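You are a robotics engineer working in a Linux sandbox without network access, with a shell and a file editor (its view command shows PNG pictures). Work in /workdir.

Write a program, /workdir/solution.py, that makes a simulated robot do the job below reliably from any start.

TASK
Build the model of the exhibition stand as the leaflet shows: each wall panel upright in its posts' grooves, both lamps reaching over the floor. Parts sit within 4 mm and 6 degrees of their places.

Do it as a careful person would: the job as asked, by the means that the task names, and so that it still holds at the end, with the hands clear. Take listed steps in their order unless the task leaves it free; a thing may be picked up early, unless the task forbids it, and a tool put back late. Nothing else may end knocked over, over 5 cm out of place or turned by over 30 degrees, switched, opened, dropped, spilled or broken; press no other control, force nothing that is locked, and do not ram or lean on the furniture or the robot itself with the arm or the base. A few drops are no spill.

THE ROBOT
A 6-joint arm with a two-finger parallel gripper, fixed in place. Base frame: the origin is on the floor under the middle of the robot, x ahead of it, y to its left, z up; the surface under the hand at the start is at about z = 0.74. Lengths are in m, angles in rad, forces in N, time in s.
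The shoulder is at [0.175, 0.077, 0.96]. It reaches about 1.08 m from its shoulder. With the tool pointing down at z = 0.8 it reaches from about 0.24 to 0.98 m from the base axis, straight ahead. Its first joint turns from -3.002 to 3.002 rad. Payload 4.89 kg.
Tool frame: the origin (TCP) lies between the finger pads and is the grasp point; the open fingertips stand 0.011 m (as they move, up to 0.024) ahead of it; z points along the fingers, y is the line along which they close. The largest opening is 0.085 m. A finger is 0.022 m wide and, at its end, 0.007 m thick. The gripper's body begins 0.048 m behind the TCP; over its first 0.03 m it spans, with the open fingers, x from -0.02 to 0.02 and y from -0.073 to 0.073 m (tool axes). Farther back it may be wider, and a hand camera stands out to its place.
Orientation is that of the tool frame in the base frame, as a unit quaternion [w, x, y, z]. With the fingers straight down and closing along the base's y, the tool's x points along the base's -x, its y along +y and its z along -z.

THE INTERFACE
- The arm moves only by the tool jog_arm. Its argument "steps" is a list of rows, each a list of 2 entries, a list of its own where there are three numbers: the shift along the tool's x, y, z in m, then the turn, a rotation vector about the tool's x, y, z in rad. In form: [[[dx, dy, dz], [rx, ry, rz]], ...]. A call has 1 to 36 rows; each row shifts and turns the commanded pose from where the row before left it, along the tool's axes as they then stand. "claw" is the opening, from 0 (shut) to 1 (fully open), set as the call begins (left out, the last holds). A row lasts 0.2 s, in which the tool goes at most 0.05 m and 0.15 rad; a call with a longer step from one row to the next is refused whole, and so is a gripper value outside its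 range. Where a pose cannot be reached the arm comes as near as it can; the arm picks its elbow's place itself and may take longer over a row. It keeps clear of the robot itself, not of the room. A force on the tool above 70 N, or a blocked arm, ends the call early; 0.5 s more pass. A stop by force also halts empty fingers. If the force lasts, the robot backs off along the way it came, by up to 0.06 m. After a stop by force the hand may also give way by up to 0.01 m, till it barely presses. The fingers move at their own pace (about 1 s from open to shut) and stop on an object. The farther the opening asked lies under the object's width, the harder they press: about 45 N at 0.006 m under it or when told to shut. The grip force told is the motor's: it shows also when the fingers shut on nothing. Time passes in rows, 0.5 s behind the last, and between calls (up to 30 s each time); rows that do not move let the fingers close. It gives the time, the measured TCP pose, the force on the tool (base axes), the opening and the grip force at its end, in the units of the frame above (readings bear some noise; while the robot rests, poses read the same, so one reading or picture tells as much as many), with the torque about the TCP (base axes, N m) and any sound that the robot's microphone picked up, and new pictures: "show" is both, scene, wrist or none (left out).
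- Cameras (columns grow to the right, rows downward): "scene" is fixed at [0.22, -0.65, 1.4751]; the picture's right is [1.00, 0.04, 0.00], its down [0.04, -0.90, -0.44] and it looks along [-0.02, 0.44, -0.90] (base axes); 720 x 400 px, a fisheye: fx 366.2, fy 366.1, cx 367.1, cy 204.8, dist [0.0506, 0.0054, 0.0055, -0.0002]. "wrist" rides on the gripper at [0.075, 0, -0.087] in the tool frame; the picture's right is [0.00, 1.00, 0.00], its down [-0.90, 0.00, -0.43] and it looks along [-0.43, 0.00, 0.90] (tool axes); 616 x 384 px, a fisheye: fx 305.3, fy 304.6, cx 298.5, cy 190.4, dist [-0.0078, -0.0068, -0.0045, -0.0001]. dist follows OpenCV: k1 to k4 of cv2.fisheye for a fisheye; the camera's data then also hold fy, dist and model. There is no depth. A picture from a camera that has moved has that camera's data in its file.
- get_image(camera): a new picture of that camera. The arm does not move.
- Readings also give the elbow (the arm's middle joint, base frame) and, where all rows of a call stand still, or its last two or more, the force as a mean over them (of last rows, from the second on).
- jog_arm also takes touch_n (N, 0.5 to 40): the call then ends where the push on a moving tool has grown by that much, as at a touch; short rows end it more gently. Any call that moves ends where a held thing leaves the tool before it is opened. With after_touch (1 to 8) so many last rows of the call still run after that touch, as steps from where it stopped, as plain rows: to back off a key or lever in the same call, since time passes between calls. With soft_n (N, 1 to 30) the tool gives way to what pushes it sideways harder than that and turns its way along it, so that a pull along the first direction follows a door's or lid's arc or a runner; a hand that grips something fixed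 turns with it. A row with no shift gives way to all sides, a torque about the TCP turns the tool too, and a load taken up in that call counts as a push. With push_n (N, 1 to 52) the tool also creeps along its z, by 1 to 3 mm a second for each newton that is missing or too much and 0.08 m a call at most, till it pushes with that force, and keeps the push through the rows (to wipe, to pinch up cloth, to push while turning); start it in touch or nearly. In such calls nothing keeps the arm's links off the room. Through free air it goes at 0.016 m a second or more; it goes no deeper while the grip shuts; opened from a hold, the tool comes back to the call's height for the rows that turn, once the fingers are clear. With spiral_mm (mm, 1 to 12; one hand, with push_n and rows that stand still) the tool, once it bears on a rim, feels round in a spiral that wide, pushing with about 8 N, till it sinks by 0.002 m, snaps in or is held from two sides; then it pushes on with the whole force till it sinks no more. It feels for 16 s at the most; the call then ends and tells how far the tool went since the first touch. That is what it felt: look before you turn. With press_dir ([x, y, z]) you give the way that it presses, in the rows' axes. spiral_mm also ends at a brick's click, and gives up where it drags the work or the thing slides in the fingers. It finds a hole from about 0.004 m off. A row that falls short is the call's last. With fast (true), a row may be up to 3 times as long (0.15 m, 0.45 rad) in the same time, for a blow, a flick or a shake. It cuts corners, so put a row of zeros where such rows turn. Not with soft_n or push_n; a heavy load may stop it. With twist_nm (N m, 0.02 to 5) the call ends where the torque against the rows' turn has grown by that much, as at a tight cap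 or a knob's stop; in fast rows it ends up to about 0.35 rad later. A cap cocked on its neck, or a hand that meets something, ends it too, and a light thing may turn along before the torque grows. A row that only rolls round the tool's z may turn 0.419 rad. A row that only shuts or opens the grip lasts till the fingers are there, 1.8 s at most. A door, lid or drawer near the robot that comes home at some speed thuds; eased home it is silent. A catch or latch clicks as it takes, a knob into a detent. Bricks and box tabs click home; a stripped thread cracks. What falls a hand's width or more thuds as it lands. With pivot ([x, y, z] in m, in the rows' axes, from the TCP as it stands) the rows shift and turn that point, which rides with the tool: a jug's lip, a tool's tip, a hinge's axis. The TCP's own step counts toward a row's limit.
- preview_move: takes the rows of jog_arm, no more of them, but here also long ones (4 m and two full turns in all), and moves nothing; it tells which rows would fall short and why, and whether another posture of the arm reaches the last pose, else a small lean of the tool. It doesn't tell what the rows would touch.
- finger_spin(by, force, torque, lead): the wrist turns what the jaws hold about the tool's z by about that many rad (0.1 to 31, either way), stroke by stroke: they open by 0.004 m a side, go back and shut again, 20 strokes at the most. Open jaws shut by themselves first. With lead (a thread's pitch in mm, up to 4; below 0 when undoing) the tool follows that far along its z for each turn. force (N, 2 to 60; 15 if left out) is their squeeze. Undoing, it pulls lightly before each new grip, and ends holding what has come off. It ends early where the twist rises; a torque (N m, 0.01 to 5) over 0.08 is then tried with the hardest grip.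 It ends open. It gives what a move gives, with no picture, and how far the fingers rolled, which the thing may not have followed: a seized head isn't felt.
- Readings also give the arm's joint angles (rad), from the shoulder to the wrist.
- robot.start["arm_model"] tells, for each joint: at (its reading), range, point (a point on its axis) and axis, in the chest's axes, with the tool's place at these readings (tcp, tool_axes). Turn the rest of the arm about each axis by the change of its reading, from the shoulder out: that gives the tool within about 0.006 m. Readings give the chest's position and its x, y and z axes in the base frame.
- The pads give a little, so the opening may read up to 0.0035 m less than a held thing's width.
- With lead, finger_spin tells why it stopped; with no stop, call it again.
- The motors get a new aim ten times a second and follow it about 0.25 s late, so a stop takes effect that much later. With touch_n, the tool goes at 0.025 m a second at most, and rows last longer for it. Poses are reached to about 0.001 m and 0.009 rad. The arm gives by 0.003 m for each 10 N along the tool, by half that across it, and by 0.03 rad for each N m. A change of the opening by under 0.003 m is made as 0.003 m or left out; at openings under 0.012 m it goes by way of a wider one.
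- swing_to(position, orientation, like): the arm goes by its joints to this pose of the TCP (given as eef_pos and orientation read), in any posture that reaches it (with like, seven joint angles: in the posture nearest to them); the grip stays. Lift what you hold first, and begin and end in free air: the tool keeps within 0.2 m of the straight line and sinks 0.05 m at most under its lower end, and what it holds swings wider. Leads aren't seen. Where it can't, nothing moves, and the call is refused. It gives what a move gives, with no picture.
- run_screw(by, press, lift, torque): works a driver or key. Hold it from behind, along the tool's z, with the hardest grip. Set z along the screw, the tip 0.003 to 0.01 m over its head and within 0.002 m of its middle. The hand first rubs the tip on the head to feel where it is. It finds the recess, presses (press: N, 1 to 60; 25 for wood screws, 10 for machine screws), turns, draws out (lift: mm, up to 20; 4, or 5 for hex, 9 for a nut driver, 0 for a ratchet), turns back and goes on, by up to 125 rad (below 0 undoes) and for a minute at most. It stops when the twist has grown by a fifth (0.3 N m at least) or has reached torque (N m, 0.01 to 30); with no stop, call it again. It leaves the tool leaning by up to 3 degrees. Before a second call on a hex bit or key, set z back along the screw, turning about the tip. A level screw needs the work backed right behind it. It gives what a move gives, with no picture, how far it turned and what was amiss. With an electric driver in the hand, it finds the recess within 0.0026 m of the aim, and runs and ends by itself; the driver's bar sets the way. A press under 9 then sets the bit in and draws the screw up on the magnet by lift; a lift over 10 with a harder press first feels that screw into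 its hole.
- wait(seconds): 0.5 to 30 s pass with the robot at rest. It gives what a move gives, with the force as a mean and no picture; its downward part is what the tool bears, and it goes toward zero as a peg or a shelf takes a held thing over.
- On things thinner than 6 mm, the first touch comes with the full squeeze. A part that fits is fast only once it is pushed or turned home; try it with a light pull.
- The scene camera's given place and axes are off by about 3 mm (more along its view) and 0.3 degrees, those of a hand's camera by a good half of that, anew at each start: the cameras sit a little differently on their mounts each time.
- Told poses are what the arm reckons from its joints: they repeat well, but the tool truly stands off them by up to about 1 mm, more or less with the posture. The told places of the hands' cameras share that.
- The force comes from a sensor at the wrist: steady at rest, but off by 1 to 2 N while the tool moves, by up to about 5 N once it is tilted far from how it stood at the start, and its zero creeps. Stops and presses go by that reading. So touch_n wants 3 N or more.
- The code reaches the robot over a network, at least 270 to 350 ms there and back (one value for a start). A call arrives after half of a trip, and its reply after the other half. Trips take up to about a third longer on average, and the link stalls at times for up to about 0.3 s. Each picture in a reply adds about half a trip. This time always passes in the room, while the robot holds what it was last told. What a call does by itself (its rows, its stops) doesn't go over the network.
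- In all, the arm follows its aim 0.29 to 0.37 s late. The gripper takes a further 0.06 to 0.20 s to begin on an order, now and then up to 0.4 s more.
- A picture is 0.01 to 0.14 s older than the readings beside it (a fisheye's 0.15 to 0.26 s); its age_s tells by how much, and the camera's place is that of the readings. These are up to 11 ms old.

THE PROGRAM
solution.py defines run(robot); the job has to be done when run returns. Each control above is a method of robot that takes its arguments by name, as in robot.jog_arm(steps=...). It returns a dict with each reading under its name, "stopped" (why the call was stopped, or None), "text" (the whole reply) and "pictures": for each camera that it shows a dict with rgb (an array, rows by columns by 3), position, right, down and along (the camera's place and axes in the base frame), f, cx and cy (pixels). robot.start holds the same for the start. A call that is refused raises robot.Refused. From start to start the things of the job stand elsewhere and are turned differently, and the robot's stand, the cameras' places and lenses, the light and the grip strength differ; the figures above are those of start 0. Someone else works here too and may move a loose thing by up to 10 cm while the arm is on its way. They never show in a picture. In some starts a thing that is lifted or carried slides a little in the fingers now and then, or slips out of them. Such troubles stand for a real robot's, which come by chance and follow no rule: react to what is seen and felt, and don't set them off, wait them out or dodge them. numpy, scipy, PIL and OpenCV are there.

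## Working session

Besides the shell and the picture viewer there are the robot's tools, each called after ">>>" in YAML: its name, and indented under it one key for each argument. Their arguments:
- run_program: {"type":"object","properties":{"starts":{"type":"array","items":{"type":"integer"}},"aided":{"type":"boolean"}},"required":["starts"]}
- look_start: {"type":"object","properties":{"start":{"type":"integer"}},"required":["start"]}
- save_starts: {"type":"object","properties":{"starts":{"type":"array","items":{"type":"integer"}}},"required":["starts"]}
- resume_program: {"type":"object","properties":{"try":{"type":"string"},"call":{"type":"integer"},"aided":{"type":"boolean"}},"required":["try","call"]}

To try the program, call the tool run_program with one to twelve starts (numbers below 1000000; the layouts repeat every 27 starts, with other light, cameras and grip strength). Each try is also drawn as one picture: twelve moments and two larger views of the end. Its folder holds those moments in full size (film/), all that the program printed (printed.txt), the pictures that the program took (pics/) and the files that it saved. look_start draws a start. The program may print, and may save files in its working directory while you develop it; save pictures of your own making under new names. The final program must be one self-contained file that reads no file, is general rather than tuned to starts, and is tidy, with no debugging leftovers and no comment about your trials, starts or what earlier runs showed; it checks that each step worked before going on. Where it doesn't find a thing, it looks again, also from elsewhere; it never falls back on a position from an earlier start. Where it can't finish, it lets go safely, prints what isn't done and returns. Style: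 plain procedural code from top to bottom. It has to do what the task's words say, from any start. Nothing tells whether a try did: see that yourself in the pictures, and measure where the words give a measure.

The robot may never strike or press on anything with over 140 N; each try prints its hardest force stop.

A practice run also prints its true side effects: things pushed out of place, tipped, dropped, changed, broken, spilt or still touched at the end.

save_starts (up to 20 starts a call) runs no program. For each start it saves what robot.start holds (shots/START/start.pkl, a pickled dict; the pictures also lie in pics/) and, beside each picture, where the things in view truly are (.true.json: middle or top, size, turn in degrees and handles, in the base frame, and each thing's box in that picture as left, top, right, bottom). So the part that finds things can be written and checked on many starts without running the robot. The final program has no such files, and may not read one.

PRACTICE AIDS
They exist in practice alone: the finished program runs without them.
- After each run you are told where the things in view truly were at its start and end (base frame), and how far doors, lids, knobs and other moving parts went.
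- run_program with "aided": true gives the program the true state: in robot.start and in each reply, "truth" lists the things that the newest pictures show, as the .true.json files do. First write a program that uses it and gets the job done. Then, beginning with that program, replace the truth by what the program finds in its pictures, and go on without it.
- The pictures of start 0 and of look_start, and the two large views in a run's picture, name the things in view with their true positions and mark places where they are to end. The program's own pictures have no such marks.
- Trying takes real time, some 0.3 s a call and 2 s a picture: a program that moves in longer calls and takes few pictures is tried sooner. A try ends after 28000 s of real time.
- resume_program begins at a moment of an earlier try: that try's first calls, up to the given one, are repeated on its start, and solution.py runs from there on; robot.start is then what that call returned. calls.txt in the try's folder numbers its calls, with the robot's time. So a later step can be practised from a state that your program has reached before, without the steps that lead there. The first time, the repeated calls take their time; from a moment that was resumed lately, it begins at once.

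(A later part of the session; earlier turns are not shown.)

>>> run_program:
  starts: [337,300,301,305,306,307,312,315,316,317,319,320]
  aided: true

```text
start 337: the program ran to its end; ended at 921 s after 327 calls; force stops 0; side effects: none; picture: runs/027_start337/film.png
truly, at the start (base frame, m): model floor middle [0.524, 0.663, 0.754], turned 122.0 degrees; grooved post middle [0.668, 0.484, 0.821], turned -45.0 degrees; grooved post middle [0.704, 0.449, 0.821], turned -45.0 degrees; grooved post middle [0.704, 0.52, 0.821], turned -45.0 degrees; grooved post middle [0.739, 0.484, 0.821], turned -45.0 degrees; grooved post middle [0.739, 0.555, 0.821], turned -45.0 degrees; grooved post middle [0.774, 0.52, 0.821], turned -45.0 degrees; white wall panel middle [0.206, 0.8, 0.804], turned -45.0 degrees; orange wall panel middle [0.249, 0.843, 0.804], turned -45.0 degrees; teal wall panel middle [0.291, 0.885, 0.804], turned -45.0 degrees; purple wall panel middle [0.331, 0.925, 0.804], turned -45.0 degrees; model counter middle [0.779, 0.207, 0.766], turned 50.0 degrees; model plinth middle [0.569, 0.321, 0.765], turned -143.0 degrees; model tower middle [0.579, 0.392, 0.778], turned -97.0 degrees; model table middle [0.732, 0.302, 0.769], turned 3.0 degrees; fascia beam middle [0.346, 0.539, 0.751], turned 124.0 degrees
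truly, at the end (base frame, m): model floor middle [0.524, 0.663, 0.754], turned 122.0 degrees; grooved post middle [0.529, 0.829, 0.823], turned -58.0 degrees; grooved post middle [0.675, 0.595, 0.823], turned -58.0 degrees; grooved post middle [0.373, 0.731, 0.823], turned -58.0 degrees; grooved post middle [0.422, 0.653, 0.823], turned -58.0 degrees; grooved post middle [0.47, 0.575, 0.823], turned 32.0 degrees; grooved post middle [0.519, 0.497, 0.823], turned -58.0 degrees; white wall panel middle [0.446, 0.614, 0.828], turned -58.0 degrees; orange wall panel middle [0.397, 0.692, 0.828], turned -58.0 degrees; teal wall panel middle [0.494, 0.537, 0.828], turned -58.0 degrees; purple wall panel middle [0.598, 0.547, 0.828], turned -148.0 degrees; model counter middle [0.525, 0.746, 0.788], turned 122.0 degrees; model plinth middle [0.542, 0.568, 0.787], turned -58.0 degrees; model tower middle [0.449, 0.717, 0.8], turned -58.0 degrees; model table middle [0.577, 0.643, 0.791], turned 35.0 degrees; fascia beam middle [0.602, 0.712, 0.9], turned -58.0 degrees
The stand is built.

start 300: the program ran to its end; ended at 985 s after 340 calls; force stops 0; side effects: none; picture: runs/027_start300/film.png
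truly, at the start (base frame, m): model floor middle [0.546, 0.585, 0.754], turned -51.0 degrees; grooved post middle [0.668, 0.414, 0.821], turned -45.0 degrees; grooved post middle [0.704, 0.378, 0.821], turned -45.0 degrees; grooved post middle [0.704, 0.449, 0.821], turned -45.0 degrees; grooved post middle [0.739, 0.414, 0.821], turned -45.0 degrees; grooved post middle [0.739, 0.484, 0.821], turned -45.0 degrees; grooved post middle [0.774, 0.449, 0.821], turned -45.0 degrees; white wall panel middle [0.206, 0.73, 0.804], turned -45.0 degrees; orange wall panel middle [0.249, 0.772, 0.804], turned -45.0 degrees; teal wall panel middle [0.291, 0.815, 0.804], turned -45.0 degrees; purple wall panel middle [0.331, 0.854, 0.804], turned -45.0 degrees; model counter middle [0.856, 0.273, 0.766], turned 77.0 degrees; model plinth middle [0.549, 0.297, 0.765], turned -75.0 degrees; model tower middle [0.729, 0.225, 0.778], turned 142.0 degrees; model table middle [0.5, 0.378, 0.769], turned -73.0 degrees; fascia beam middle [0.317, 0.516, 0.751], turned 138.0 degrees
truly, at the end (base frame, m): model floor middle [0.546, 0.585, 0.754], turned -51.0 degrees; grooved post middle [0.704, 0.536, 0.823], turned 39.0 degrees; grooved post middle [0.562, 0.42, 0.823], turned 39.0 degrees; grooved post middle [0.646, 0.607, 0.823], turned -51.0 degrees; grooved post middle [0.387, 0.633, 0.823], turned -51.0 degrees; grooved post middle [0.53, 0.75, 0.823], turned -50.0 degrees; grooved post middle [0.588, 0.678, 0.823], turned -51.0 degrees; white wall panel middle [0.618, 0.642, 0.828], turned -51.0 degrees; orange wall panel middle [0.676, 0.572, 0.828], turned 130.0 degrees; teal wall panel middle [0.56, 0.714, 0.828], turned -51.0 degrees; purple wall panel middle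 [0.458, 0.69, 0.828], turned -141.0 degrees; model counter middle [0.555, 0.502, 0.788], turned -51.0 degrees; model plinth middle [0.516, 0.676, 0.787], turned 39.0 degrees; model tower middle [0.626, 0.541, 0.8], turned 129.0 degrees; model table middle [0.49, 0.597, 0.791], turned -67.0 degrees; fascia beam middle [0.475, 0.526, 0.9], turned 129.0 degrees
Trouble: the lamp was not where it had been.
The stand is built.

start 301: the program ran to its end; ended at 638 s after 204 calls; force stops 0; side effects: none; picture: runs/027_start301/film.png
truly, at the start (base frame, m): model floor middle [0.535, 0.572, 0.754], turned -43.0 degrees; grooved post middle [0.703, 0.379, 0.821], turned -45.0 degrees; grooved post middle [0.739, 0.343, 0.821], turned -45.0 degrees; grooved post middle [0.739, 0.414, 0.821], turned -45.0 degrees; grooved post middle [0.774, 0.379, 0.821], turned -45.0 degrees; grooved post middle [0.774, 0.449, 0.821], turned -45.0 degrees; grooved post middle [0.809, 0.414, 0.821], turned -45.0 degrees; white wall panel middle [0.242, 0.694, 0.804], turned -45.0 degrees; orange wall panel middle [0.284, 0.737, 0.804], turned -45.0 degrees; teal wall panel middle [0.326, 0.779, 0.804], turned -45.0 degrees; purple wall panel middle [0.366, 0.819, 0.804], turned -45.0 degrees; model counter middle [0.889, 0.26, 0.766], turned -101.0 degrees; model plinth middle [0.841, 0.617, 0.765], turned -96.0 degrees; model tower middle [0.848, 0.337, 0.778], turned -143.0 degrees; model table middle [0.682, 0.136, 0.769], turned 112.0 degrees; fascia beam middle [0.423, 0.448, 0.751], turned 137.0 degrees
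truly, at the end (base frame, m): model floor middle [0.535, 0.572, 0.754], turned -43.0 degrees; grooved post middle [0.698, 0.544, 0.823], turned 46.0 degrees; grooved post middle [0.371, 0.601, 0.823], turned 47.0 degrees; grooved post middle [0.565, 0.671, 0.823], turned -43.0 degrees; grooved post middle [0.631, 0.608, 0.823], turned -43.0 degrees; grooved post middle [0.498, 0.734, 0.823], turned -43.0 degrees; grooved post middle [0.869, 0.578, 0.748], turned -49.0 degrees; white wall panel middle [0.242, 0.694, 0.804], turned -45.0 degrees; orange wall panel middle [0.284, 0.737, 0.804], turned -45.0 degrees; teal wall panel middle [0.326, 0.779, 0.804], turned -45.0 degrees; purple wall panel middle [0.366, 0.819, 0.804], turned -45.0 degrees; model counter middle [0.554, 0.492, 0.788], turned 137.0 degrees; model plinth middle [0.493, 0.66, 0.787], turned -133.0 degrees; model tower middle [0.62, 0.539, 0.8], turned 136.0 degrees; model table middle [0.478, 0.578, 0.791], turned 146.0 degrees; fascia beam middle [0.423, 0.448, 0.751], turned 137.0 degrees
Trouble: the post slipped out of the fingers.
Trouble: the arm did not arrive: it fell short.
Trouble: there is no way to bring the post to its place.
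Trouble: there is no way to bring the post to its place.
Trouble: there is no way to bring the post to its place.
Trouble: there is no way to bring the post to its place.
Trouble: there is no way to bring the post to its place.
Trouble: there is no way to bring the post to its place.
Trouble: there is no way to bring the post to its place.
Trouble: there is no way to bring the post to its place.
Trouble: there is no way to bring the post to its place.
Trouble: there is no way to bring the post to its place.
Trouble: there is no way to bring the post to its place.
Trouble: there is no way to bring the post to its place.
Trouble: there is no way to bring the post to its place.
Trouble: there is no way to bring the post to its place.
Trouble: there is no way to bring the post to its place.
Trouble: there is no way to bring the post to its place.
Trouble: there is no way to bring the post to its place.
Not done: post, teal panel, white panel, orange panel, purple panel, lamp, lamp, beam.

start 305: the program ran to its end; ended at 2528 s after 520 calls; force stops 0; side effects: none; picture: runs/027_start305/film.png
truly, at the start (base frame, m): model floor middle [0.477, 0.55, 0.754], turned -42.0 degrees; grooved post middle [0.633, 0.378, 0.821], turned -45.0 degrees; grooved post middle [0.668, 0.343, 0.821], turned -45.0 degrees; grooved post middle [0.668, 0.414, 0.821], turned -45.0 degrees; grooved post middle [0.704, 0.378, 0.821], turned -45.0 degrees; grooved post middle [0.704, 0.449, 0.821], turned -45.0 degrees; grooved post middle [0.739, 0.414, 0.821], turned -45.0 degrees; white wall panel middle [0.171, 0.694, 0.804], turned -45.0 degrees; orange wall panel middle [0.213, 0.737, 0.804], turned -45.0 degrees; teal wall panel middle [0.256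, 0.779, 0.804], turned -45.0 degrees; purple wall panel middle [0.296, 0.819, 0.804], turned -45.0 degrees; model counter middle [0.577, 0.235, 0.766], turned 82.0 degrees; model plinth middle [0.833, 0.564, 0.765], turned 53.0 degrees; model tower middle [0.774, 0.322, 0.778], turned -122.0 degrees; model table middle [0.817, 0.281, 0.769], turned 131.0 degrees; fascia beam middle [0.329, 0.439, 0.751], turned 134.0 degrees
truly, at the end (base frame, m): model floor middle [0.477, 0.55, 0.754], turned -42.0 degrees; grooved post middle [0.573, 0.588, 0.823], turned 48.0 degrees; grooved post middle [0.518, 0.389, 0.823], turned 48.0 degrees; grooved post middle [0.641, 0.526, 0.823], turned -42.0 degrees; grooved post middle [0.313, 0.573, 0.823], turned -42.0 degrees; grooved post middle [0.436, 0.711, 0.823], turned -42.0 degrees; grooved post middle [0.504, 0.649, 0.823], turned -42.0 degrees; white wall panel middle [0.538, 0.619, 0.828], turned 138.0 degrees; orange wall panel middle [0.607, 0.558, 0.828], turned 138.0 degrees; teal wall panel middle [0.471, 0.68, 0.828], turned -42.0 degrees; purple wall panel middle [0.296, 0.819, 0.804], turned -45.0 degrees; model counter middle [0.499, 0.47, 0.788], turned -42.0 degrees; model plinth middle [0.433, 0.636, 0.787], turned 48.0 degrees; model tower middle [0.564, 0.519, 0.8], turned 138.0 degrees; model table middle [0.42, 0.554, 0.791], turned -179.0 degrees; fascia beam middle [0.329, 0.439, 0.751], turned 134.0 degrees
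Trouble: the purple panel is not to be seen.
Trouble: the purple panel is not to be seen.
Trouble: the purple panel is not to be seen.
Trouble: the purple panel is not to be seen.
Trouble: the purple panel is not to be seen.
Trouble: the purple panel is not to be seen.
Trouble: the purple panel is not to be seen.
Trouble: the purple panel is not to be seen.
Trouble: the purple panel is not to be seen.
Trouble: the purple panel is not to be seen.
Trouble: the purple panel is not to be seen.
Trouble: the purple panel is not to be seen.
Trouble: the purple panel is not to be seen.
Trouble: the purple panel is not to be seen.
Trouble: the purple panel is not to be seen.
Trouble: the purple panel is not to be seen.
Trouble: the purple panel is not to be seen.
Not done: purple panel, lamp, lamp, beam.

start 306: the program ran to its end; ended at 86 s after 19 calls; force stops 0; side effects: none; picture: runs/027_start306/film.png
truly, at the start (base frame, m): model floor middle [0.494, 0.64, 0.754], turned 147.0 degrees; grooved post middle [0.633, 0.449, 0.821], turned -45.0 degrees; grooved post middle [0.668, 0.414, 0.821], turned -45.0 degrees; grooved post middle [0.668, 0.484, 0.821], turned -45.0 degrees; grooved post middle [0.704, 0.449, 0.821], turned -45.0 degrees; grooved post middle [0.704, 0.52, 0.821], turned -45.0 degrees; grooved post middle [0.739, 0.484, 0.821], turned -45.0 degrees; white wall panel middle [0.171, 0.765, 0.804], turned -45.0 degrees; orange wall panel middle [0.213, 0.807, 0.804], turned -45.0 degrees; teal wall panel middle [0.256, 0.85, 0.804], turned -45.0 degrees; purple wall panel middle [0.296, 0.89, 0.804], turned -45.0 degrees; model counter middle [0.522, 0.345, 0.766], turned -93.0 degrees; model plinth middle [0.943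, 0.462, 0.765], turned -134.0 degrees; model tower middle [0.672, 0.151, 0.778], turned -2.0 degrees; model table middle [0.747, 0.373, 0.769], turned 102.0 degrees; fascia beam middle [0.196, 0.623, 0.751], turned -41.0 degrees
truly, at the end (base frame, m): model floor middle [0.494, 0.64, 0.754], turned 147.0 degrees; grooved post middle [0.633, 0.449, 0.821], turned -45.0 degrees; grooved post middle [0.668, 0.414, 0.821], turned -45.0 degrees; grooved post middle [0.668, 0.484, 0.821], turned -45.0 degrees; grooved post middle [0.704, 0.449, 0.821], turned -45.0 degrees; grooved post middle [0.704, 0.52, 0.821], turned -45.0 degrees; grooved post middle [0.739, 0.484, 0.821], turned -45.0 degrees; white wall panel middle [0.171, 0.765, 0.804], turned -45.0 degrees; orange wall panel middle [0.213, 0.807, 0.804], turned -45.0 degrees; teal wall panel middle [0.256, 0.85, 0.804], turned -45.0 degrees; purple wall panel middle [0.296, 0.89, 0.804], turned -45.0 degrees; model counter middle [0.522, 0.345, 0.766], turned -93.0 degrees; model tower middle [0.672, 0.151, 0.778], turned -2.0 degrees; fascia beam middle [0.196, 0.623, 0.751], turned -41.0 degrees; model lamp middle [0.828, 0.542, 0.751], turned 113.0 degrees
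Trouble: the floor is not to be seen.
Not done: table, tower, plinth, counter, post, post, post, post, post, post, teal panel, white panel, orange panel, purple panel, lamp, lamp, beam.

start 307: the program ran to its end; ended at 947 s after 330 calls; force stops 0; side effects: none; picture: runs/027_start307/film.png
truly, at the start (base frame, m): model floor middle [0.515, 0.424, 0.754], turned -38.0 degrees; grooved post middle [0.704, 0.237, 0.821], turned -45.0 degrees; grooved post middle [0.739, 0.202, 0.821], turned -45.0 degrees; grooved post middle [0.739, 0.272, 0.821], turned -45.0 degrees; grooved post middle [0.774, 0.237, 0.821], turned -45.0 degrees; grooved post middle [0.774, 0.308, 0.821], turned -45.0 degrees; grooved post middle [0.81, 0.272, 0.821], turned -45.0 degrees; white wall panel middle [0.242, 0.553, 0.804], turned -45.0 degrees; orange wall panel middle [0.284, 0.595, 0.804], turned -45.0 degrees; teal wall panel middle [0.327, 0.638, 0.804], turned -45.0 degrees; purple wall panel middle [0.366, 0.677, 0.804], turned -45.0 degrees; model counter middle [0.712, 0.093, 0.766], turned 141.0 degrees; model plinth middle [0.679, 0.542, 0.765], turned 141.0 degrees; model tower middle [0.779, 0.42, 0.778], turned -175.0 degrees; model table middle [0.879, 0.133, 0.769], turned -1.0 degrees; fascia beam middle [0.342, 0.325, 0.751], turned -41.0 degrees
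truly, at the end (base frame, m): model floor middle [0.515, 0.424, 0.754], turned -38.0 degrees; grooved post middle [0.462, 0.582, 0.823], turned 52.0 degrees; grooved post middle [0.349, 0.436, 0.823], turned 52.0 degrees; grooved post middle [0.535, 0.525, 0.823], turned -38.0 degrees; grooved post middle [0.568, 0.267, 0.823], turned -38.0 degrees; grooved post middle [0.68, 0.413, 0.823], turned -38.0 degrees; grooved post middle [0.607, 0.469, 0.823], turned -38.0 degrees; white wall panel middle [0.571, 0.498, 0.828], turned 142.0 degrees; orange wall panel middle [0.643, 0.441, 0.828], turned -38.0 degrees; teal wall panel middle [0.499, 0.553, 0.828], turned 142.0 degrees; purple wall panel middle [0.406, 0.509, 0.828], turned 52.0 degrees; model counter middle [0.543, 0.346, 0.788], turned 142.0 degrees; model plinth middle [0.465, 0.507, 0.787], turned 52.0 degrees; model tower middle [0.604, 0.4, 0.8], turned -128.0 degrees; model table middle [0.457, 0.424, 0.791], turned 21.0 degrees; fascia beam middle [0.459, 0.351, 0.9], turned -38.0 degrees
Trouble: the arm did not arrive: it fell short.
The stand is built.

start 312: the program ran to its end; ended at 2650 s after 557 calls; force stops 0; side effects: none; picture: runs/027_start312/film.png
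truly, at the start (base frame, m): model floor middle [0.449, 0.577, 0.754], turned -47.0 degrees; grooved post middle [0.597, 0.414, 0.821], turned -45.0 degrees; grooved post middle [0.633, 0.379, 0.821], turned -45.0 degrees; grooved post middle [0.633, 0.449, 0.821], turned -45.0 degrees; grooved post middle [0.668, 0.414, 0.821], turned -45.0 degrees; grooved post middle [0.668, 0.485, 0.821], turned -45.0 degrees; grooved post middle [0.703, 0.449, 0.821], turned -45.0 degrees; white wall panel middle [0.135, 0.73, 0.804], turned -45.0 degrees; orange wall panel middle [0.178, 0.772, 0.804], turned -45.0 degrees; teal wall panel middle [0.22, 0.815, 0.804], turned -45.0 degrees; purple wall panel middle [0.26, 0.854, 0.804], turned -45.0 degrees; model counter middle [0.525, 0.331, 0.766], turned 91.0 degrees; model plinth middle [0.73, 0.347, 0.765], turned -64.0 degrees; model tower middle [0.78, 0.493, 0.778], turned 136.0 degrees; model table middle [0.864, 0.548, 0.769], turned -41.0 degrees; fascia beam middle [0.282, 0.502, 0.751], turned -40.0 degrees
truly, at the end (base frame, m): model floor middle [0.449, 0.577, 0.754], turned -47.0 degrees; grooved post middle [0.61, 0.538, 0.823], turned 43.0 degrees; grooved post middle [0.475, 0.413, 0.823], turned 43.0 degrees; grooved post middle [0.547, 0.606, 0.823], turned -47.0 degrees; grooved post middle [0.287, 0.616, 0.823], turned -47.0 degrees; grooved post middle [0.423, 0.741, 0.823], turned -47.0 degrees; grooved post middle [0.485, 0.674, 0.823], turned -47.0 degrees; white wall panel middle [0.517, 0.639, 0.828], turned -47.0 degrees; orange wall panel middle [0.579, 0.573, 0.828], turned 133.0 degrees; teal wall panel middle [0.454, 0.707, 0.828], turned -48.0 degrees; purple wall panel middle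 [0.354, 0.678, 0.828], turned -138.0 degrees; model counter middle [0.463, 0.496, 0.788], turned -47.0 degrees; model plinth middle [0.413, 0.667, 0.787], turned -47.0 degrees; model tower middle [0.532, 0.539, 0.8], turned -137.0 degrees; model table middle [0.392, 0.587, 0.791], turned -22.0 degrees; fascia beam middle [0.388, 0.508, 0.844], turned 133.0 degrees
Trouble: the beam is not to be seen.
Trouble: the beam is not to be seen.
Trouble: the beam is not to be seen.
Trouble: the beam is not to be seen.
Trouble: the beam is not to be seen.
Trouble: the beam is not to be seen.
Trouble: the beam is not to be seen.
Trouble: the beam is not to be seen.
Trouble: the beam is not to be seen.
Trouble: the beam is not to be seen.
Trouble: the beam is not to be seen.
Trouble: the beam is not to be seen.
Trouble: the beam is not to be seen.
Trouble: the beam is not to be seen.
Trouble: the beam is not to be seen.
Trouble: the beam is not to be seen.
Not done: beam.

start 315: the program ran to its end; ended at 962 s after 340 calls; force stops 0; side effects: none; picture: runs/027_start315/film.png
truly, at the start (base frame, m): model floor middle [0.509, 0.613, 0.754], turned -44.0 degrees; grooved post middle [0.703, 0.449, 0.821], turned -45.0 degrees; grooved post middle [0.739, 0.414, 0.821], turned -45.0 degrees; grooved post middle [0.739, 0.485, 0.821], turned -45.0 degrees; grooved post middle [0.774, 0.449, 0.821], turned -45.0 degrees; grooved post middle [0.774, 0.52, 0.821], turned -45.0 degrees; grooved post middle [0.809, 0.485, 0.821], turned -45.0 degrees; white wall panel middle [0.241, 0.765, 0.804], turned -45.0 degrees; orange wall panel middle [0.284, 0.808, 0.804], turned -45.0 degrees; teal wall panel middle [0.326, 0.85, 0.804], turned -45.0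 degrees; purple wall panel middle [0.366, 0.89, 0.804], turned -45.0 degrees; model counter middle [0.841, 0.365, 0.766], turned -97.0 degrees; model plinth middle [0.525, 0.354, 0.765], turned -165.0 degrees; model tower middle [0.782, 0.61, 0.778], turned 64.0 degrees; model table middle [0.661, 0.282, 0.769], turned 18.0 degrees; fascia beam middle [0.339, 0.562, 0.751], turned -45.0 degrees
truly, at the end (base frame, m): model floor middle [0.509, 0.613, 0.754], turned -44.0 degrees; grooved post middle [0.672, 0.584, 0.823], turned 47.0 degrees; grooved post middle [0.605, 0.648, 0.823], turned 46.0 degrees; grooved post middle [0.472, 0.774, 0.823], turned -44.0 degrees; grooved post middle [0.539, 0.711, 0.823], turned -43.0 degrees; grooved post middle [0.345, 0.641, 0.823], turned 46.0 degrees; grooved post middle [0.545, 0.451, 0.823], turned -44.0 degrees; white wall panel middle [0.573, 0.679, 0.828], turned 136.0 degrees; orange wall panel middle [0.639, 0.617, 0.828], turned 136.0 degrees; teal wall panel middle [0.506, 0.743, 0.828], turned -44.0 degrees; purple wall panel middle [0.409, 0.708, 0.828], turned -133.0 degrees; model counter middle [0.529, 0.532, 0.788], turned 136.0 degrees; model plinth middle [0.467, 0.7, 0.787], turned -134.0 degrees; model tower middle [0.594, 0.58, 0.8], turned 137.0 degrees; model table middle [0.452, 0.618, 0.791], turned 60.0 degrees; fascia beam middle [0.446, 0.546, 0.9], turned 136.0 degrees
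The stand is built.

start 316: the program ran to its end; ended at 931 s after 327 calls; force stops 0; side effects: none; picture: runs/027_start316/film.png
truly, at the start (base frame, m): model floor middle [0.552, 0.539, 0.754], turned -45.0 degrees; grooved post middle [0.668, 0.343, 0.821], turned -45.0 degrees; grooved post middle [0.703, 0.308, 0.821], turned -45.0 degrees; grooved post middle [0.703, 0.379, 0.821], turned -45.0 degrees; grooved post middle [0.739, 0.343, 0.821], turned -45.0 degrees; grooved post middle [0.739, 0.414, 0.821], turned -45.0 degrees; grooved post middle [0.774, 0.379, 0.821], turned -45.0 degrees; white wall panel middle [0.206, 0.659, 0.804], turned -45.0 degrees; orange wall panel middle [0.249, 0.701, 0.804], turned -45.0 degrees; teal wall panel middle [0.291, 0.744, 0.804], turned -45.0 degrees; purple wall panel middle [0.331, 0.784, 0.804], turned -45.0 degrees; model counter middle [0.841, 0.293, 0.766], turned -75.0 degrees; model plinth middle [0.874, 0.348, 0.765], turned -31.0 degrees; model tower middle [0.906, 0.259, 0.778], turned 131.0 degrees; model table middle [0.634, 0.235, 0.769], turned -21.0 degrees; fascia beam middle [0.305, 0.45, 0.751], turned -52.0 degrees
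truly, at the end (base frame, m): model floor middle [0.552, 0.539, 0.754], turned -45.0 degrees; grooved post middle [0.65, 0.572, 0.823], turned 45.0 degrees; grooved post middle [0.585, 0.376, 0.823], turned 45.0 degrees; grooved post middle [0.585, 0.637, 0.823], turned -45.0 degrees; grooved post middle [0.39, 0.571, 0.823], turned -45.0 degrees; grooved post middle [0.519, 0.702, 0.823], turned -45.0 degrees; grooved post middle [0.715, 0.507, 0.823], turned -45.0 degrees; white wall panel middle [0.618, 0.604, 0.828], turned 135.0 degrees; orange wall panel middle [0.682, 0.539, 0.828], turned 135.0 degrees; teal wall panel middle [0.552, 0.67, 0.828], turned 135.0 degrees; purple wall panel middle [0.455, 0.637, 0.828], turned 45.0 degrees; model counter middle [0.57, 0.458, 0.788], turned 135.0 degrees; model plinth middle [0.513, 0.627, 0.787], turned -45.0 degrees; model tower middle [0.637, 0.504, 0.8], turned -135.0 degrees; model table middle [0.496, 0.546, 0.791], turned 27.0 degrees; fascia beam middle [0.487, 0.474, 0.9], turned -45.0 degrees
The stand is built.

start 317: the program ran to its end; ended at 1063 s after 373 calls; force stops 0; side effects: none; picture: runs/027_start317/film.png
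truly, at the start (base frame, m): model floor middle [0.456, 0.607, 0.754], turned 130.0 degrees; grooved post middle [0.598, 0.414, 0.821], turned -45.0 degrees; grooved post middle [0.633, 0.378, 0.821], turned -45.0 degrees; grooved post middle [0.633, 0.449, 0.821], turned -45.0 degrees; grooved post middle [0.668, 0.414, 0.821], turned -45.0 degrees; grooved post middle [0.668, 0.484, 0.821], turned -45.0 degrees; grooved post middle [0.704, 0.449, 0.821], turned -45.0 degrees; white wall panel middle [0.136, 0.73, 0.804], turned -45.0 degrees; orange wall panel middle [0.178, 0.772, 0.804], turned -45.0 degrees; teal wall panel middle [0.221, 0.815, 0.804], turned -45.0 degrees; purple wall panel middle [0.26, 0.854, 0.804], turned -45.0 degrees; model counter middle [0.498, 0.335, 0.766], turned 167.0 degrees; model plinth middle [0.385, 0.414, 0.765], turned 21.0 degrees; model tower middle [0.694, 0.348, 0.778], turned -179.0 degrees; model table middle [0.608, 0.252, 0.769], turned 38.0 degrees; fascia beam middle [0.278, 0.446, 0.751], turned -47.0 degrees
truly, at the end (base frame, m): model floor middle [0.456, 0.607, 0.754], turned 130.0 degrees; grooved post middle [0.357, 0.582, 0.823], turned 40.0 degrees; grooved post middle [0.475, 0.442, 0.823], turned 40.0 degrees; grooved post middle [0.297, 0.653, 0.823], turned -50.0 degrees; grooved post middle [0.416, 0.512, 0.823], turned -50.0 degrees; grooved post middle [0.438, 0.771, 0.823], turned -50.0 degrees; grooved post middle [0.616, 0.561, 0.823], turned -50.0 degrees; white wall panel middle [0.387, 0.547, 0.828], turned -50.0 degrees; orange wall panel middle [0.327, 0.617, 0.828], turned -50.0 degrees; teal wall panel middle [0.446, 0.478, 0.828], turned -50.0 degrees; purple wall panel middle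 [0.546, 0.502, 0.828], turned -140.0 degrees; model counter middle [0.446, 0.689, 0.788], turned -50.0 degrees; model plinth middle [0.488, 0.515, 0.787], turned -50.0 degrees; model tower middle [0.375, 0.649, 0.8], turned 130.0 degrees; model table middle [0.512, 0.595, 0.791], turned 77.0 degrees; fascia beam middle [0.527, 0.666, 0.9], turned 130.0 degrees
Trouble: the counter slipped out of the fingers.
Trouble: the teal panel slipped out of the fingers.
The stand is built.

start 319: the program ran to its end; ended at 957 s after 334 calls; force stops 0; side effects: none; picture: runs/027_start319/film.png
truly, at the start (base frame, m): model floor middle [0.612, 0.522, 0.754], turned -42.0 degrees; grooved post middle [0.739, 0.343, 0.821], turned -45.0 degrees; grooved post middle [0.774, 0.308, 0.821], turned -45.0 degrees; grooved post middle [0.774, 0.378, 0.821], turned -45.0 degrees; grooved post middle [0.81, 0.343, 0.821], turned -45.0 degrees; grooved post middle [0.81, 0.414, 0.821], turned -45.0 degrees; grooved post middle [0.845, 0.378, 0.821], turned -45.0 degrees; white wall panel middle [0.277, 0.659, 0.804], turned -45.0 degrees; orange wall panel middle [0.32, 0.701, 0.804], turned -45.0 degrees; teal wall panel middle [0.362, 0.744, 0.804], turned -45.0 degrees; purple wall panel middle [0.402, 0.784, 0.804], turned -45.0 degrees; model counter middle [0.622, 0.224, 0.766], turned -133.0 degrees; model plinth middle [0.726, 0.222, 0.765], turned 5.0 degrees; model tower middle [0.883, 0.512, 0.778], turned -147.0 degrees; model table middle [0.692, 0.281, 0.769], turned 136.0 degrees; fascia beam middle [0.496, 0.357, 0.751], turned -54.0 degrees
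truly, at the end (base frame, m): model floor middle [0.612, 0.522, 0.754], turned -42.0 degrees; grooved post middle [0.639, 0.621, 0.823], turned 48.0 degrees; grooved post middle [0.448, 0.545, 0.823], turned 48.0 degrees; grooved post middle [0.571, 0.682, 0.823], turned -42.0 degrees; grooved post middle [0.654, 0.361, 0.823], turned -42.0 degrees; grooved post middle [0.777, 0.499, 0.823], turned -42.0 degrees; grooved post middle [0.708, 0.56, 0.823], turned -42.0 degrees; white wall panel middle [0.674, 0.591, 0.828], turned 138.0 degrees; orange wall panel middle [0.743, 0.529, 0.828], turned 138.0 degrees; teal wall panel middle [0.606, 0.652, 0.828], turned 138.0 degrees; purple wall panel middle [0.51, 0.614, 0.828], turned 49.0 degrees; model counter middle [0.635, 0.442, 0.788], turned 138.0 degrees; model plinth middle [0.569, 0.608, 0.787], turned -42.0 degrees; model tower middle [0.699, 0.491, 0.8], turned -132.0 degrees; model table middle [0.555, 0.526, 0.791], turned -179.0 degrees; fascia beam middle [0.551, 0.453, 0.9], turned -42.0 degrees
The stand is built.

start 320: the program ran to its end; ended at 964 s after 333 calls; force stops 0; side effects: none; picture: runs/027_start320/film.png
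truly, at the start (base frame, m): model floor middle [0.317, 0.631, 0.754], turned 146.0 degrees; grooved post middle [0.491, 0.449, 0.821], turned -45.0 degrees; grooved post middle [0.527, 0.414, 0.821], turned -45.0 degrees; grooved post middle [0.527, 0.484, 0.821], turned -45.0 degrees; grooved post middle [0.562, 0.449, 0.821], turned -45.0 degrees; grooved post middle [0.562, 0.52, 0.821], turned -45.0 degrees; grooved post middle [0.598, 0.484, 0.821], turned -45.0 degrees; white wall panel middle [0.03, 0.765, 0.804], turned -45.0 degrees; orange wall panel middle [0.072, 0.807, 0.804], turned -45.0 degrees; teal wall panel middle [0.115, 0.85, 0.804], turned -45.0 degrees; purple wall panel middle [0.154, 0.89, 0.804], turned -45.0 degrees; model counter middle [0.49, 0.251, 0.766], turned -54.0 degrees; model plinth middle [0.655, 0.477, 0.765], turned -129.0 degrees; model tower middle [0.668, 0.235, 0.778], turned 172.0 degrees; model table middle [0.514, 0.164, 0.769], turned -97.0 degrees; fascia beam middle [0.241, 0.429, 0.751], turned -49.0 degrees
truly, at the end (base frame, m): model floor middle [0.317, 0.631, 0.754], turned 146.0 degrees; grooved post middle [0.227, 0.581, 0.823], turned 56.0 degrees; grooved post middle [0.379, 0.477, 0.823], turned 55.0 degrees; grooved post middle [0.151, 0.633, 0.823], turned -35.0 degrees; grooved post middle [0.303, 0.529, 0.823], turned -34.0 degrees; grooved post middle [0.256, 0.785, 0.823], turned -34.0 degrees; grooved post middle [0.483, 0.629, 0.823], turned -34.0 degrees; white wall panel middle [0.265, 0.555, 0.828], turned -34.0 degrees; orange wall panel middle [0.19, 0.606, 0.828], turned -34.0 degrees; teal wall panel middle [0.341, 0.503, 0.828], turned 145.0 degrees; purple wall panel middle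 [0.431, 0.553, 0.828], turned -124.0 degrees; model counter middle [0.285, 0.708, 0.788], turned 145.0 degrees; model plinth middle [0.372, 0.551, 0.787], turned 145.0 degrees; model tower middle [0.227, 0.65, 0.8], turned -124.0 degrees; model table middle [0.374, 0.634, 0.791], turned -45.0 degrees; fascia beam middle [0.369, 0.707, 0.9], turned -34.0 degrees
The stand is built.
```

```bash
cd /workdir/dev; python3 lg.py 027 330; echo; cat ../runs/027_start306/log.txt | cut -c1-150; grep -E "purple|panel rack" ../runs/027_start305/log.txt | head -14 | cut -c1-150; echo; grep -A22 -m1 "plan beam" ../runs/027_start312/log.txt | cut -c1-150
```

```text
027_start300 [340] END 1462 takes 19 | 75:counterhold0.83/6/0 288:conf-lamp1/0.01 291:conf-lamp3/0.1 291:T(the lamp was not where it had been) 292:lampcost7.1 297:aside-lamp
027_start301 [204] END 932 takes 10 | 125:STOP( stopped in row 13: the held thing left the tool; the comman) 125:: thud 125:T(the post slipped out of the fingers) 127:T(the arm did not arrive: it fell short) 130:conf-post3/0.1 203:T(there is no way to bring the post to its plac) 203:T(there is no way to bring the post to its plac) 203:T(there is no way to bring the 
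027_start305 [520] END 4161 takes 14 | 18:conf-purple8/0.2 332:conf-purple1/0.15 335:conf-purple3/0.17 343:T(the purple panel is not to be seen) 346:conf-purple3/0.16 354:T(the purple panel is not to be seen) 357:conf-purple3/0.16 365:T(the purple panel is not to be seen) 368:conf-purple3/0.15 376:T(the purple panel is not to be seen) 379:conf-purple3/0.19 387:T(the 
027_start306 [19] END 88 takes 0 | 18:T(the floor is not to be seen)
027_start307 [330] END 1334 takes 17 | 144:T(the arm did not arrive: it fell short)
027_start312 [557] END 5595 takes 17 | 127:tablemiss8 372:beamhold0.46/0/-3 377:conf-beam1/0.35 380:conf-beam3/0.28 388:T(the beam is not to be seen) 391:conf-beam3/0.32 399:T(the beam is not to be seen) 402:conf-beam3/0.29 410:T(the beam is not to be seen) 413:conf-beam3/0.3 421:T(the beam is not to be seen) 424:conf-beam3/0.26 432:T(the beam is not to be seen) 435:
027_start315 [340] END 1415 takes 17 | 18:conf-post8/0.49
027_start316 [327] END 1364 takes 17 | 42:towerhold0.74/3/-0 268:purplehold0.87/0/3 286:lamphold0.78/3/0
027_start317 [373] END 1524 takes 19 | 26:STOP( stopped in row 27: the held thing left the tool; the comman) 26:: thud 26:T(the counter slipped out of the fingers) 31:conf-counter3/0.12 190:postmiss2 245:orangehold0.94/7/0 263:whitehold0.89/3/0 281:STOP( stopped in row 5: the held thing left the tool; the command) 281:T(the teal panel slipped out of the fingers) 314:
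027_start319 [334] END 1372 takes 17 | 
027_start320 [333] END 1407 takes 17 | 18:conf-post8/0.46 18:conf-post8/0.44 18:conf-post8/0.54 18:conf-post8/0.51 26:conf-post16/0.47 26:conf-post16/0.53
027_start337 [327] END 1341 takes 17 | 

[2]   best floor 0.26 [494.7 638.4 737.4] yaw 146.4 tilt [0.1 0.1]
[3]   best floor 0.43 [495.2 639.4 738.3] yaw 146.3 tilt [0. 0.]
[4]   best floor 0.45 [495.9 638.1 739. ] yaw 146.4 tilt [-0.   0.1]
[5]   best floor 0.32 [495.8 638.2 738.8] yaw 146.3 tilt [-0.   0.1]
[6]   best floor 0.31 [495.7 638.6 735.9] yaw 146.2 tilt [0.  0.2]
[7]   best floor 0.22 [495.8 639.  735.7] yaw 146.2 tilt [0.  0.2]
[11]   best floor 0.05 [ 399.8 -138.3  739.9] yaw 78.2 tilt [ 0. -0.]
[12]   best floor 0.07 [ 951.7 -541.3  740. ] yaw 136.5 tilt [ 0. -0.]
[17]   best floor 0.08 [  434.7 -1133.8   739.5] yaw 150.9 tilt [ 0. -0.]
[18]   best floor 0.09 [  485.8 -1196.9   740.7] yaw -117.6 tilt [-0.  0.]
[18]   TROUBLE in survey the floor is not to be seen
[19] END 88
[18]   best panel rack 0.35 [190.5 714.  739.6] yaw 135.1 tilt [-0.  0.]
[18]   confirm purple panel 8 0.2 [ 0.2  -0.08  0.4 ] [-0.9  -0.07  0.29]
[329] ===== ['purple panel'] held None doubt [] 1210 s
[330]   plan purple panel 0.1 [-35.     0.   106.07] [  0. 180.   0.] 0.021
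[332]   confirm purple panel 1 0.15 [-0.91  0.91 -0.44] [4.95 0.11 0.01]
[335]   confirm purple panel 3 0.17 [ 1.87  0.36 -0.78] [ 1.5   0.11 -0.36]
[335]   best purple panel 0.25 [296.5 819.2 741.8] yaw -45.2 tilt [0. 0.]
[335]   best purple panel 0.1 [233.4 790.2 741.5] yaw -46.5 tilt [41.1 39.3]
[335]   best purple panel 0.13 [258.1 807.  825.6] yaw 71.2 tilt [ 42.2 -38.7]
[335]   best purple panel 0.18 [295.8 799.6 760. ] yaw -49.3 tilt [-1.7  2. ]
[335]   best purple panel 0.04 [225.  802.6 766.5] yaw -43.8 tilt [39.4 40.6]
[335]   best purple panel 0.09 [348.5 699.1 849.1] yaw 86.7 tilt [-43.4  37.4]
[335]   best purple panel 0.29 [305.1 843.3 728.1] yaw 135.1 tilt [-0.2 -0.3]
[335]   best purple panel 0.29 [305.1 843.3 728. ] yaw -44.9 tilt [-0.1 -0.2]

[364]   plan beam 1.1 [-60.     0.    32.16] [  0. 180.   0.] 0.028
[365]   confirm beam 1 0.87 [-0.33  0.19 -0.2 ] [-0.   -0.05 -0.11]
[369]   took 9.9 [0.84 0.   0.24] [ 0. -0.  0.]
[372]   hold 0.46 [-4.33  0.16  0.41] [ 0.   -2.6  -0.03]
[372]   floor True 0.75 [-0.44 -0.4  -0.39] [-0.02 -0.01  0.07]
[372]   seat [ 0.1  -0.23 -0.  ] [0. 0. 0.]
[374]   steer 1 [ 0.16  0.09 -0.57] [ 0.29  0.18 -0.04]
[375]   POKE beam True [ -1.14  -0.45 -18.82] [ 0.15  0.5  -0.04] [0.0, -0.1, 4.4]
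[377]   floor True 0.93 [ 0.84 -0.25 -0.2 ] [ 0.01  0.02 -0.09]
[377]   confirm beam 1 0.35 [1.11 0.68 0.34] [-0.04  0.44  0.29]
[377] ===== [] held None doubt ['beam'] 1367 s
[380]   confirm beam 3 0.28 [ 3.62  0.46 -0.36] [-0.73  1.17  0.57]
[380]   best beam 0.03 [566.7 290.6 737.6] yaw -141.1 tilt [0. 0.]
[380]   best beam 0.04 [563.9 355.4 752.7] yaw -18.1 tilt [16.7 52.1]
[380]   best beam 0.04 [313.6 518.9 891.8] yaw 30.0 tilt [-57.3  -1.1]
[380]   best beam 0.13 [449.5 480.4 779.1] yaw -41.5 tilt [-11.2  -6.9]
[380]   best beam 0.12 [486.5 442.8 776.9] yaw -40.6 tilt [36.6 42.6]
[380]   best beam 0.04 [309.8 494.7 918.9] yaw 98.7 tilt [57.3 -1.9]
[380]   best beam 0.08 [546.7 407.6 746.2] yaw -35.5 tilt [ 3.6 -3.9]
[380]   best beam 0.08 [557.9 399.6 745.5] yaw 143.7 tilt [-0.1 -9.5]
[380]   best beam 0.09 [530.8 435.2 768. ] yaw 139.9 tilt [-34.1 -44.8]
[380]   best beam 0.07 [535.6 430.  772.3] yaw 145.7 tilt [-32.2 -47.4]
[388]   best beam 0.03 [439.5 386.6 740.3] yaw -55.5 tilt [ 0.1 -0. ]
```

```bash
cd /workdir/dev; cat src/45_search.py; cat src/30_camera.py
```

```text
# ---------------------------------------------------------------- searching by colour

# How each material looks from above, and how much darker it is on a side.
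PALETTE = {"slate": (115, 123, 130), "board": (152, 129, 95), "black": (82, 84, 83), "metal": (232, 232, 225),
           "white": (240, 241, 238), "cork": (200, 170, 129), "yellow": (225, 192, 66), "green": (76, 130, 121),
           "teal": (82, 157, 151), "jade": (78, 146, 138), "orange": (215, 130, 68), "purple": (125, 98, 165),
           "paper": (165, 165, 155), "hole": (52, 46, 38)}
SHADE = np.array([0.6, 0.565, 0.49])
BENCH = (193, 179, 144)
GOOD = 0.5


def tones(rgb):
    """Brightness and two hues, as logarithms."""
    red, green, blue = np.moveaxis(np.log(np.asarray(rgb, np.float32) + 15), -1, 0)
    return np.stack([(red + green + blue) / 3, red - green, blue - green], axis=-1)


def bench_gain(rgb):
    """The gains that give the bench, which is the largest bright area, its usual colour."""
    pixels = rgb.reshape(-1, 3).astype(float)
    low, high = np.percentile(pixels.sum(1), (75, 95))
    return BENCH / np.median(pixels[(pixels.sum(1) >= low) & (pixels.sum(1) <= high)] + 1e-6, axis=0)


def likeness(view, colour, from_above):
    """A picture of how well each pixel matches a material, from 0 to 1."""
    if "tones" not in view:
        view["tones"] = tones(cv2.GaussianBlur(view["rgb"], (0, 0), 0.6) * view["gain"])
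    wanted = tones(np.minimum(np.multiply(PALETTE[colour], 1 if from_above else SHADE), 255 * view["gain"]))
    leeway = 0.04 + 0.2 * np.abs(wanted - tones(BENCH))
    leeway[0] = 0.2 if from_above and colour != "metal" else 0.33
    return np.exp(-0.5 * (((view["tones"] - wanted) / leeway) ** 2).sum(-1)).astype(np.float32)


def colour_match(views, form, T, others):
    """How well the visible faces have their colours, each material counting alike.  Metal mirrors on its sides."""
    faces, colours = form["faces"][:400], form["colours"][:400]
    points, normals = carry(T, faces[:, 0]), faces[:, 1] @ T[:3, :3].T
    kinds = np.char.add(colours.astype(str), np.where(normals[:, 2] > 0.4, " top", " side"))
    scores = {kind: [] for kind in kinds}
    for view in views:
        sight, pixels = points - view["eye"][:3, 3], project(view, points)
        shown = in_picture(view, pixels) & ((unit(sight) * normals).sum(1) < -0.25)
        shown &= first_hits(view, unit(sight), [(form["solids"], T), *others]) > np.linalg.norm(sight, axis=1)
        patch = {"rgb": sample(view["rgb"], pixels)[None], "gain": view["gain"]}
        patch["tones"] = tones(patch["rgb"] * view["gain"])
        for kind in set(kinds[shown]) - {"metal side"}:
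            match = likeness(patch, kind.split()[0], kind.endswith("top"))[0]
            scores[kind] += match[shown & (kinds == kind)].tolist()
    weights = np.sqrt([len(values) for values in scores.values()])
    return weights @ [np.mean(values or 0) for values in scores.values()] / (weights.sum() + 1)


def depth_map(view, others):
    """Distances to the fingers and to known things, for every second pixel."""
    rows, columns = view["rgb"].shape[:2]
    pixels = np.stack(np.meshgrid(np.arange(0, columns, 2), np.arange(0, rows, 2)), axis=-1)
    depth = first_hits(view, rays(view, pixels).reshape(-1, 3), others).reshape(pixels.shape[:2])
    depth[~in_picture(view, pixels)] = 0
    return cv2.erode(np.minimum(depth, 9).astype(np.float32), np.ones((2, 2)))


def colour_layer(views, depths, grid, colour, from_above):
    """How well the views agree that a material lies at each point of a grid."""
    total, count = 0, 0.6
    for view, depth in zip(views, depths):
        pixels = project(view, grid)
        distance = np.linalg.norm(grid - view["eye"][:3, 3], axis=-1)
        weight = (sample(depth, pixels / 2, cv2.INTER_NEAREST) > distance - 4 * MM) * np.minimum(0.45 / distance, 1.5)
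        total, count = total + weight * sample(likeness(view, colour, from_above), pixels), count + weight
    return (total / count).astype(np.float32)


def square_grid(centre, cell, cells):
    ticks = np.arange(-cells, cells + 1) * cell
    return np.stack(np.meshgrid(centre[0] + ticks, centre[1] + ticks, centre[2]), axis=-1)[:, :, 0]


def stencils(solids, rest, cell, cells):
    """Solids from straight above: for each material and height, a filter that answers to its outline."""
    eye = carry(inverse(rest), Z * 100)
    directions = unit(carry(inverse(rest), square_grid((0, 0, 0), cell / 2, 2 * cells).reshape(-1, 3)) - eye)
    heights = np.array([100 - distances_to([body], eye, directions, 0) for body in solids])
    colours = np.array([body["colour"] or "" for body in solids])[heights.argmax(0)]
    heights = heights.max(0)
    levels = np.round((heights.max() - heights) / max(heights.max() / 6, 4 * MM))
    covered = (heights > -1) & (colours != "")
    for colour, level in sorted(set(zip(colours[covered], levels[covered]))):
        mask = covered & (colours == colour) & (levels == level)
        whole, part = (cv2.pyrDown(m.reshape(4 * cells + 1, -1).astype(np.float32))
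                       for m in (covered & (colours == colour) & (np.abs(levels - level) < 1.5), mask))
        outline = (whole - 0.85 * cv2.GaussianBlur(whole, (0, 0), 2.5)) * np.clip(
            cv2.GaussianBlur(part, (0, 0), 2.5) / (cv2.GaussianBlur(whole, (0, 0), 2.5) + 1e-4), 0, 1)
        yield colour, heights[mask].mean(), outline / (outline[outline > 0].sum() + 1) ** 0.6


def likely_poses(views, depths, form, rest, centre, radius, count):
    """Places and turns, within a square round the centre, where the shape's upper faces match the views."""
    corners = carry(rest, form["corners"])
    cell = np.clip(np.ptp(corners, axis=0)[:2].min() / 9, 2.5 * MM, 6 * MM)
    reach = np.linalg.norm(corners[:, :2], axis=1).max()
    rim, inner = int(reach / cell) + 6, int(radius / cell)
    layers = [(colour_layer(views, depths, square_grid(centre + Z * height, cell, inner + rim), colour, top), stencil)
              for solids, top in form["hints"] for colour, height, stencil in stencils(solids, rest, cell, rim)]
    best, best_yaw = np.full((2, 2 * inner + 1, 2 * inner + 1), -9, np.float32)
    for yaw in np.linspace(0, 360, int(3 * reach / cell) + 8, endpoint=False):
        spin = cv2.getRotationMatrix2D((rim, rim), -yaw, 1)
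        score = sum(cv2.matchTemplate(layer, cv2.warpAffine(stencil, spin, stencil.shape), cv2.TM_CCORR)
                    for layer, stencil in layers)
        best_yaw[score > best] = yaw * DEG
        best = np.maximum(best, score)
    rows, columns = np.nonzero((best == cv2.dilate(best, np.ones((7, 7)))) & (best > 0.25 * best.max()))
    order = np.argsort(-best[rows, columns])[:count]
    return [flat_pose(centre[0] + (x - inner) * cell, centre[1] + (y - inner) * cell, centre[2], best_yaw[y, x]) @ rest
            for y, x in zip(rows[order], columns[order])]


def overlaps(form, T, others):
    middles = [body["corners"].mean(0) for body in form["solids"]]
    return any(inside(solids, carry(inverse(U) @ T, middles)).any() for solids, U in others)


def judge(views, form, T, spread, others):
    """Fits a shape and rates the outcome by its edges and colours.  Its room must not be taken already."""
    T, agreement, _ = fit(views, form, T, spread, others, pose(carry(T, middle_of(form))), (6, 4, 2.5, 1.5))
    return 0 if overlaps(form, T, others) else agreement * np.sqrt(colour_match(views, form, T, others)), T


def best_of(rated):
    return max(rated, key=lambda pair: pair[0], default=(0, None))


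def search(views, form, rest, centre, radius, others, quarters):
    """The rating and the pose of the best match for a shape that rests on the level of the centre.
    Guesses are tried in their quarter turns till one is good; a weak best is fitted again from all round it."""
    def best_turned(T, shift=(0, 0, 0)):
        middle = carry(T, middle_of(form))
        return best_of(judge(views, form, moved(turned_about(middle, Z * k * np.pi / 2) @ T, shift), spread, others)
                       for k in quarters)

    spread = (8, 8, 1, 0.1, 0.1, 20) if np.allclose(rest, np.eye(4)) else (8, 8, 4, 4, 4, 20)
    depths = [depth_map(view, others) for view in views]
    guesses = [T for T in likely_poses(views, depths, form, rest, centre, radius, 40) if not overlaps(form, T, others)]
    guesses[2:] = sorted(guesses[2:], key=lambda T: -colour_match(views, form, T, others))
    best = best_of(map(best_turned, guesses[:2]))
    for guess in guesses[2:2 + 24 // len(quarters)]:
        if best[0] < GOOD:
            best = best_of([best, best_turned(guess)])
    step = np.clip(np.linalg.norm(form["high"] - form["low"]) / 25, 3 * MM, 10 * MM)
    for way in (X, -X, Y, -Y, X + Y, -X - Y, X - Y, Y - X):
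        if 0 < best[0] < GOOD:
            best = best_of([best, best_turned(best[1], step * way)])
    return best


# ---------------------------------------------------------------- the camera

def camera_pose(picture):
    axes = np.array([picture["right"], picture["down"], picture["along"]]).T
    return pose(picture["position"], Rotation.from_matrix(axes).as_matrix())


def to_pixels(view, local):
    """Fisheye projection of points given in the camera's axes."""
    off_axis = np.hypot(local[..., 0], local[..., 1]) + 1e-12
    angle = np.minimum(np.arctan2(off_axis, local[..., 2]), 1.45)
    bent = angle * np.polyval(view["lens"], angle * angle)
    return view["centre"] + view["focal"] * local[..., :2] * (bent / off_axis)[..., None]


def project(view, points):
    return to_pixels(view, carry(inverse(view["eye"]), points))


def rays(view, pixels):
    flat = (np.asarray(pixels, float) - view["centre"]) / view["focal"]
    bent = np.linalg.norm(flat, axis=-1) + 1e-12
    angle = bent
    for _ in range(6):
        angle = bent / np.polyval(view["lens"], np.minimum(angle, 1.45) ** 2)
    local = np.concatenate([flat * (np.sin(angle) / bent)[..., None], np.cos(angle)[..., None]], axis=-1)
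    return local @ view["eye"][:3, :3].T


def sample(image, pixels, how=cv2.INTER_LINEAR):
    """The image's values at an array of pixels; zero outside the image."""
    flat = np.reshape(pixels, (-1, 2)).astype(np.float32)
    padded = np.resize(flat, (len(flat) // 512 + 1, 512, 2))
    values = cv2.remap(image, padded, None, how).reshape(-1, *image.shape[2:])
    return values[:len(flat)].reshape(*np.shape(pixels)[:-1], *image.shape[2:])
```

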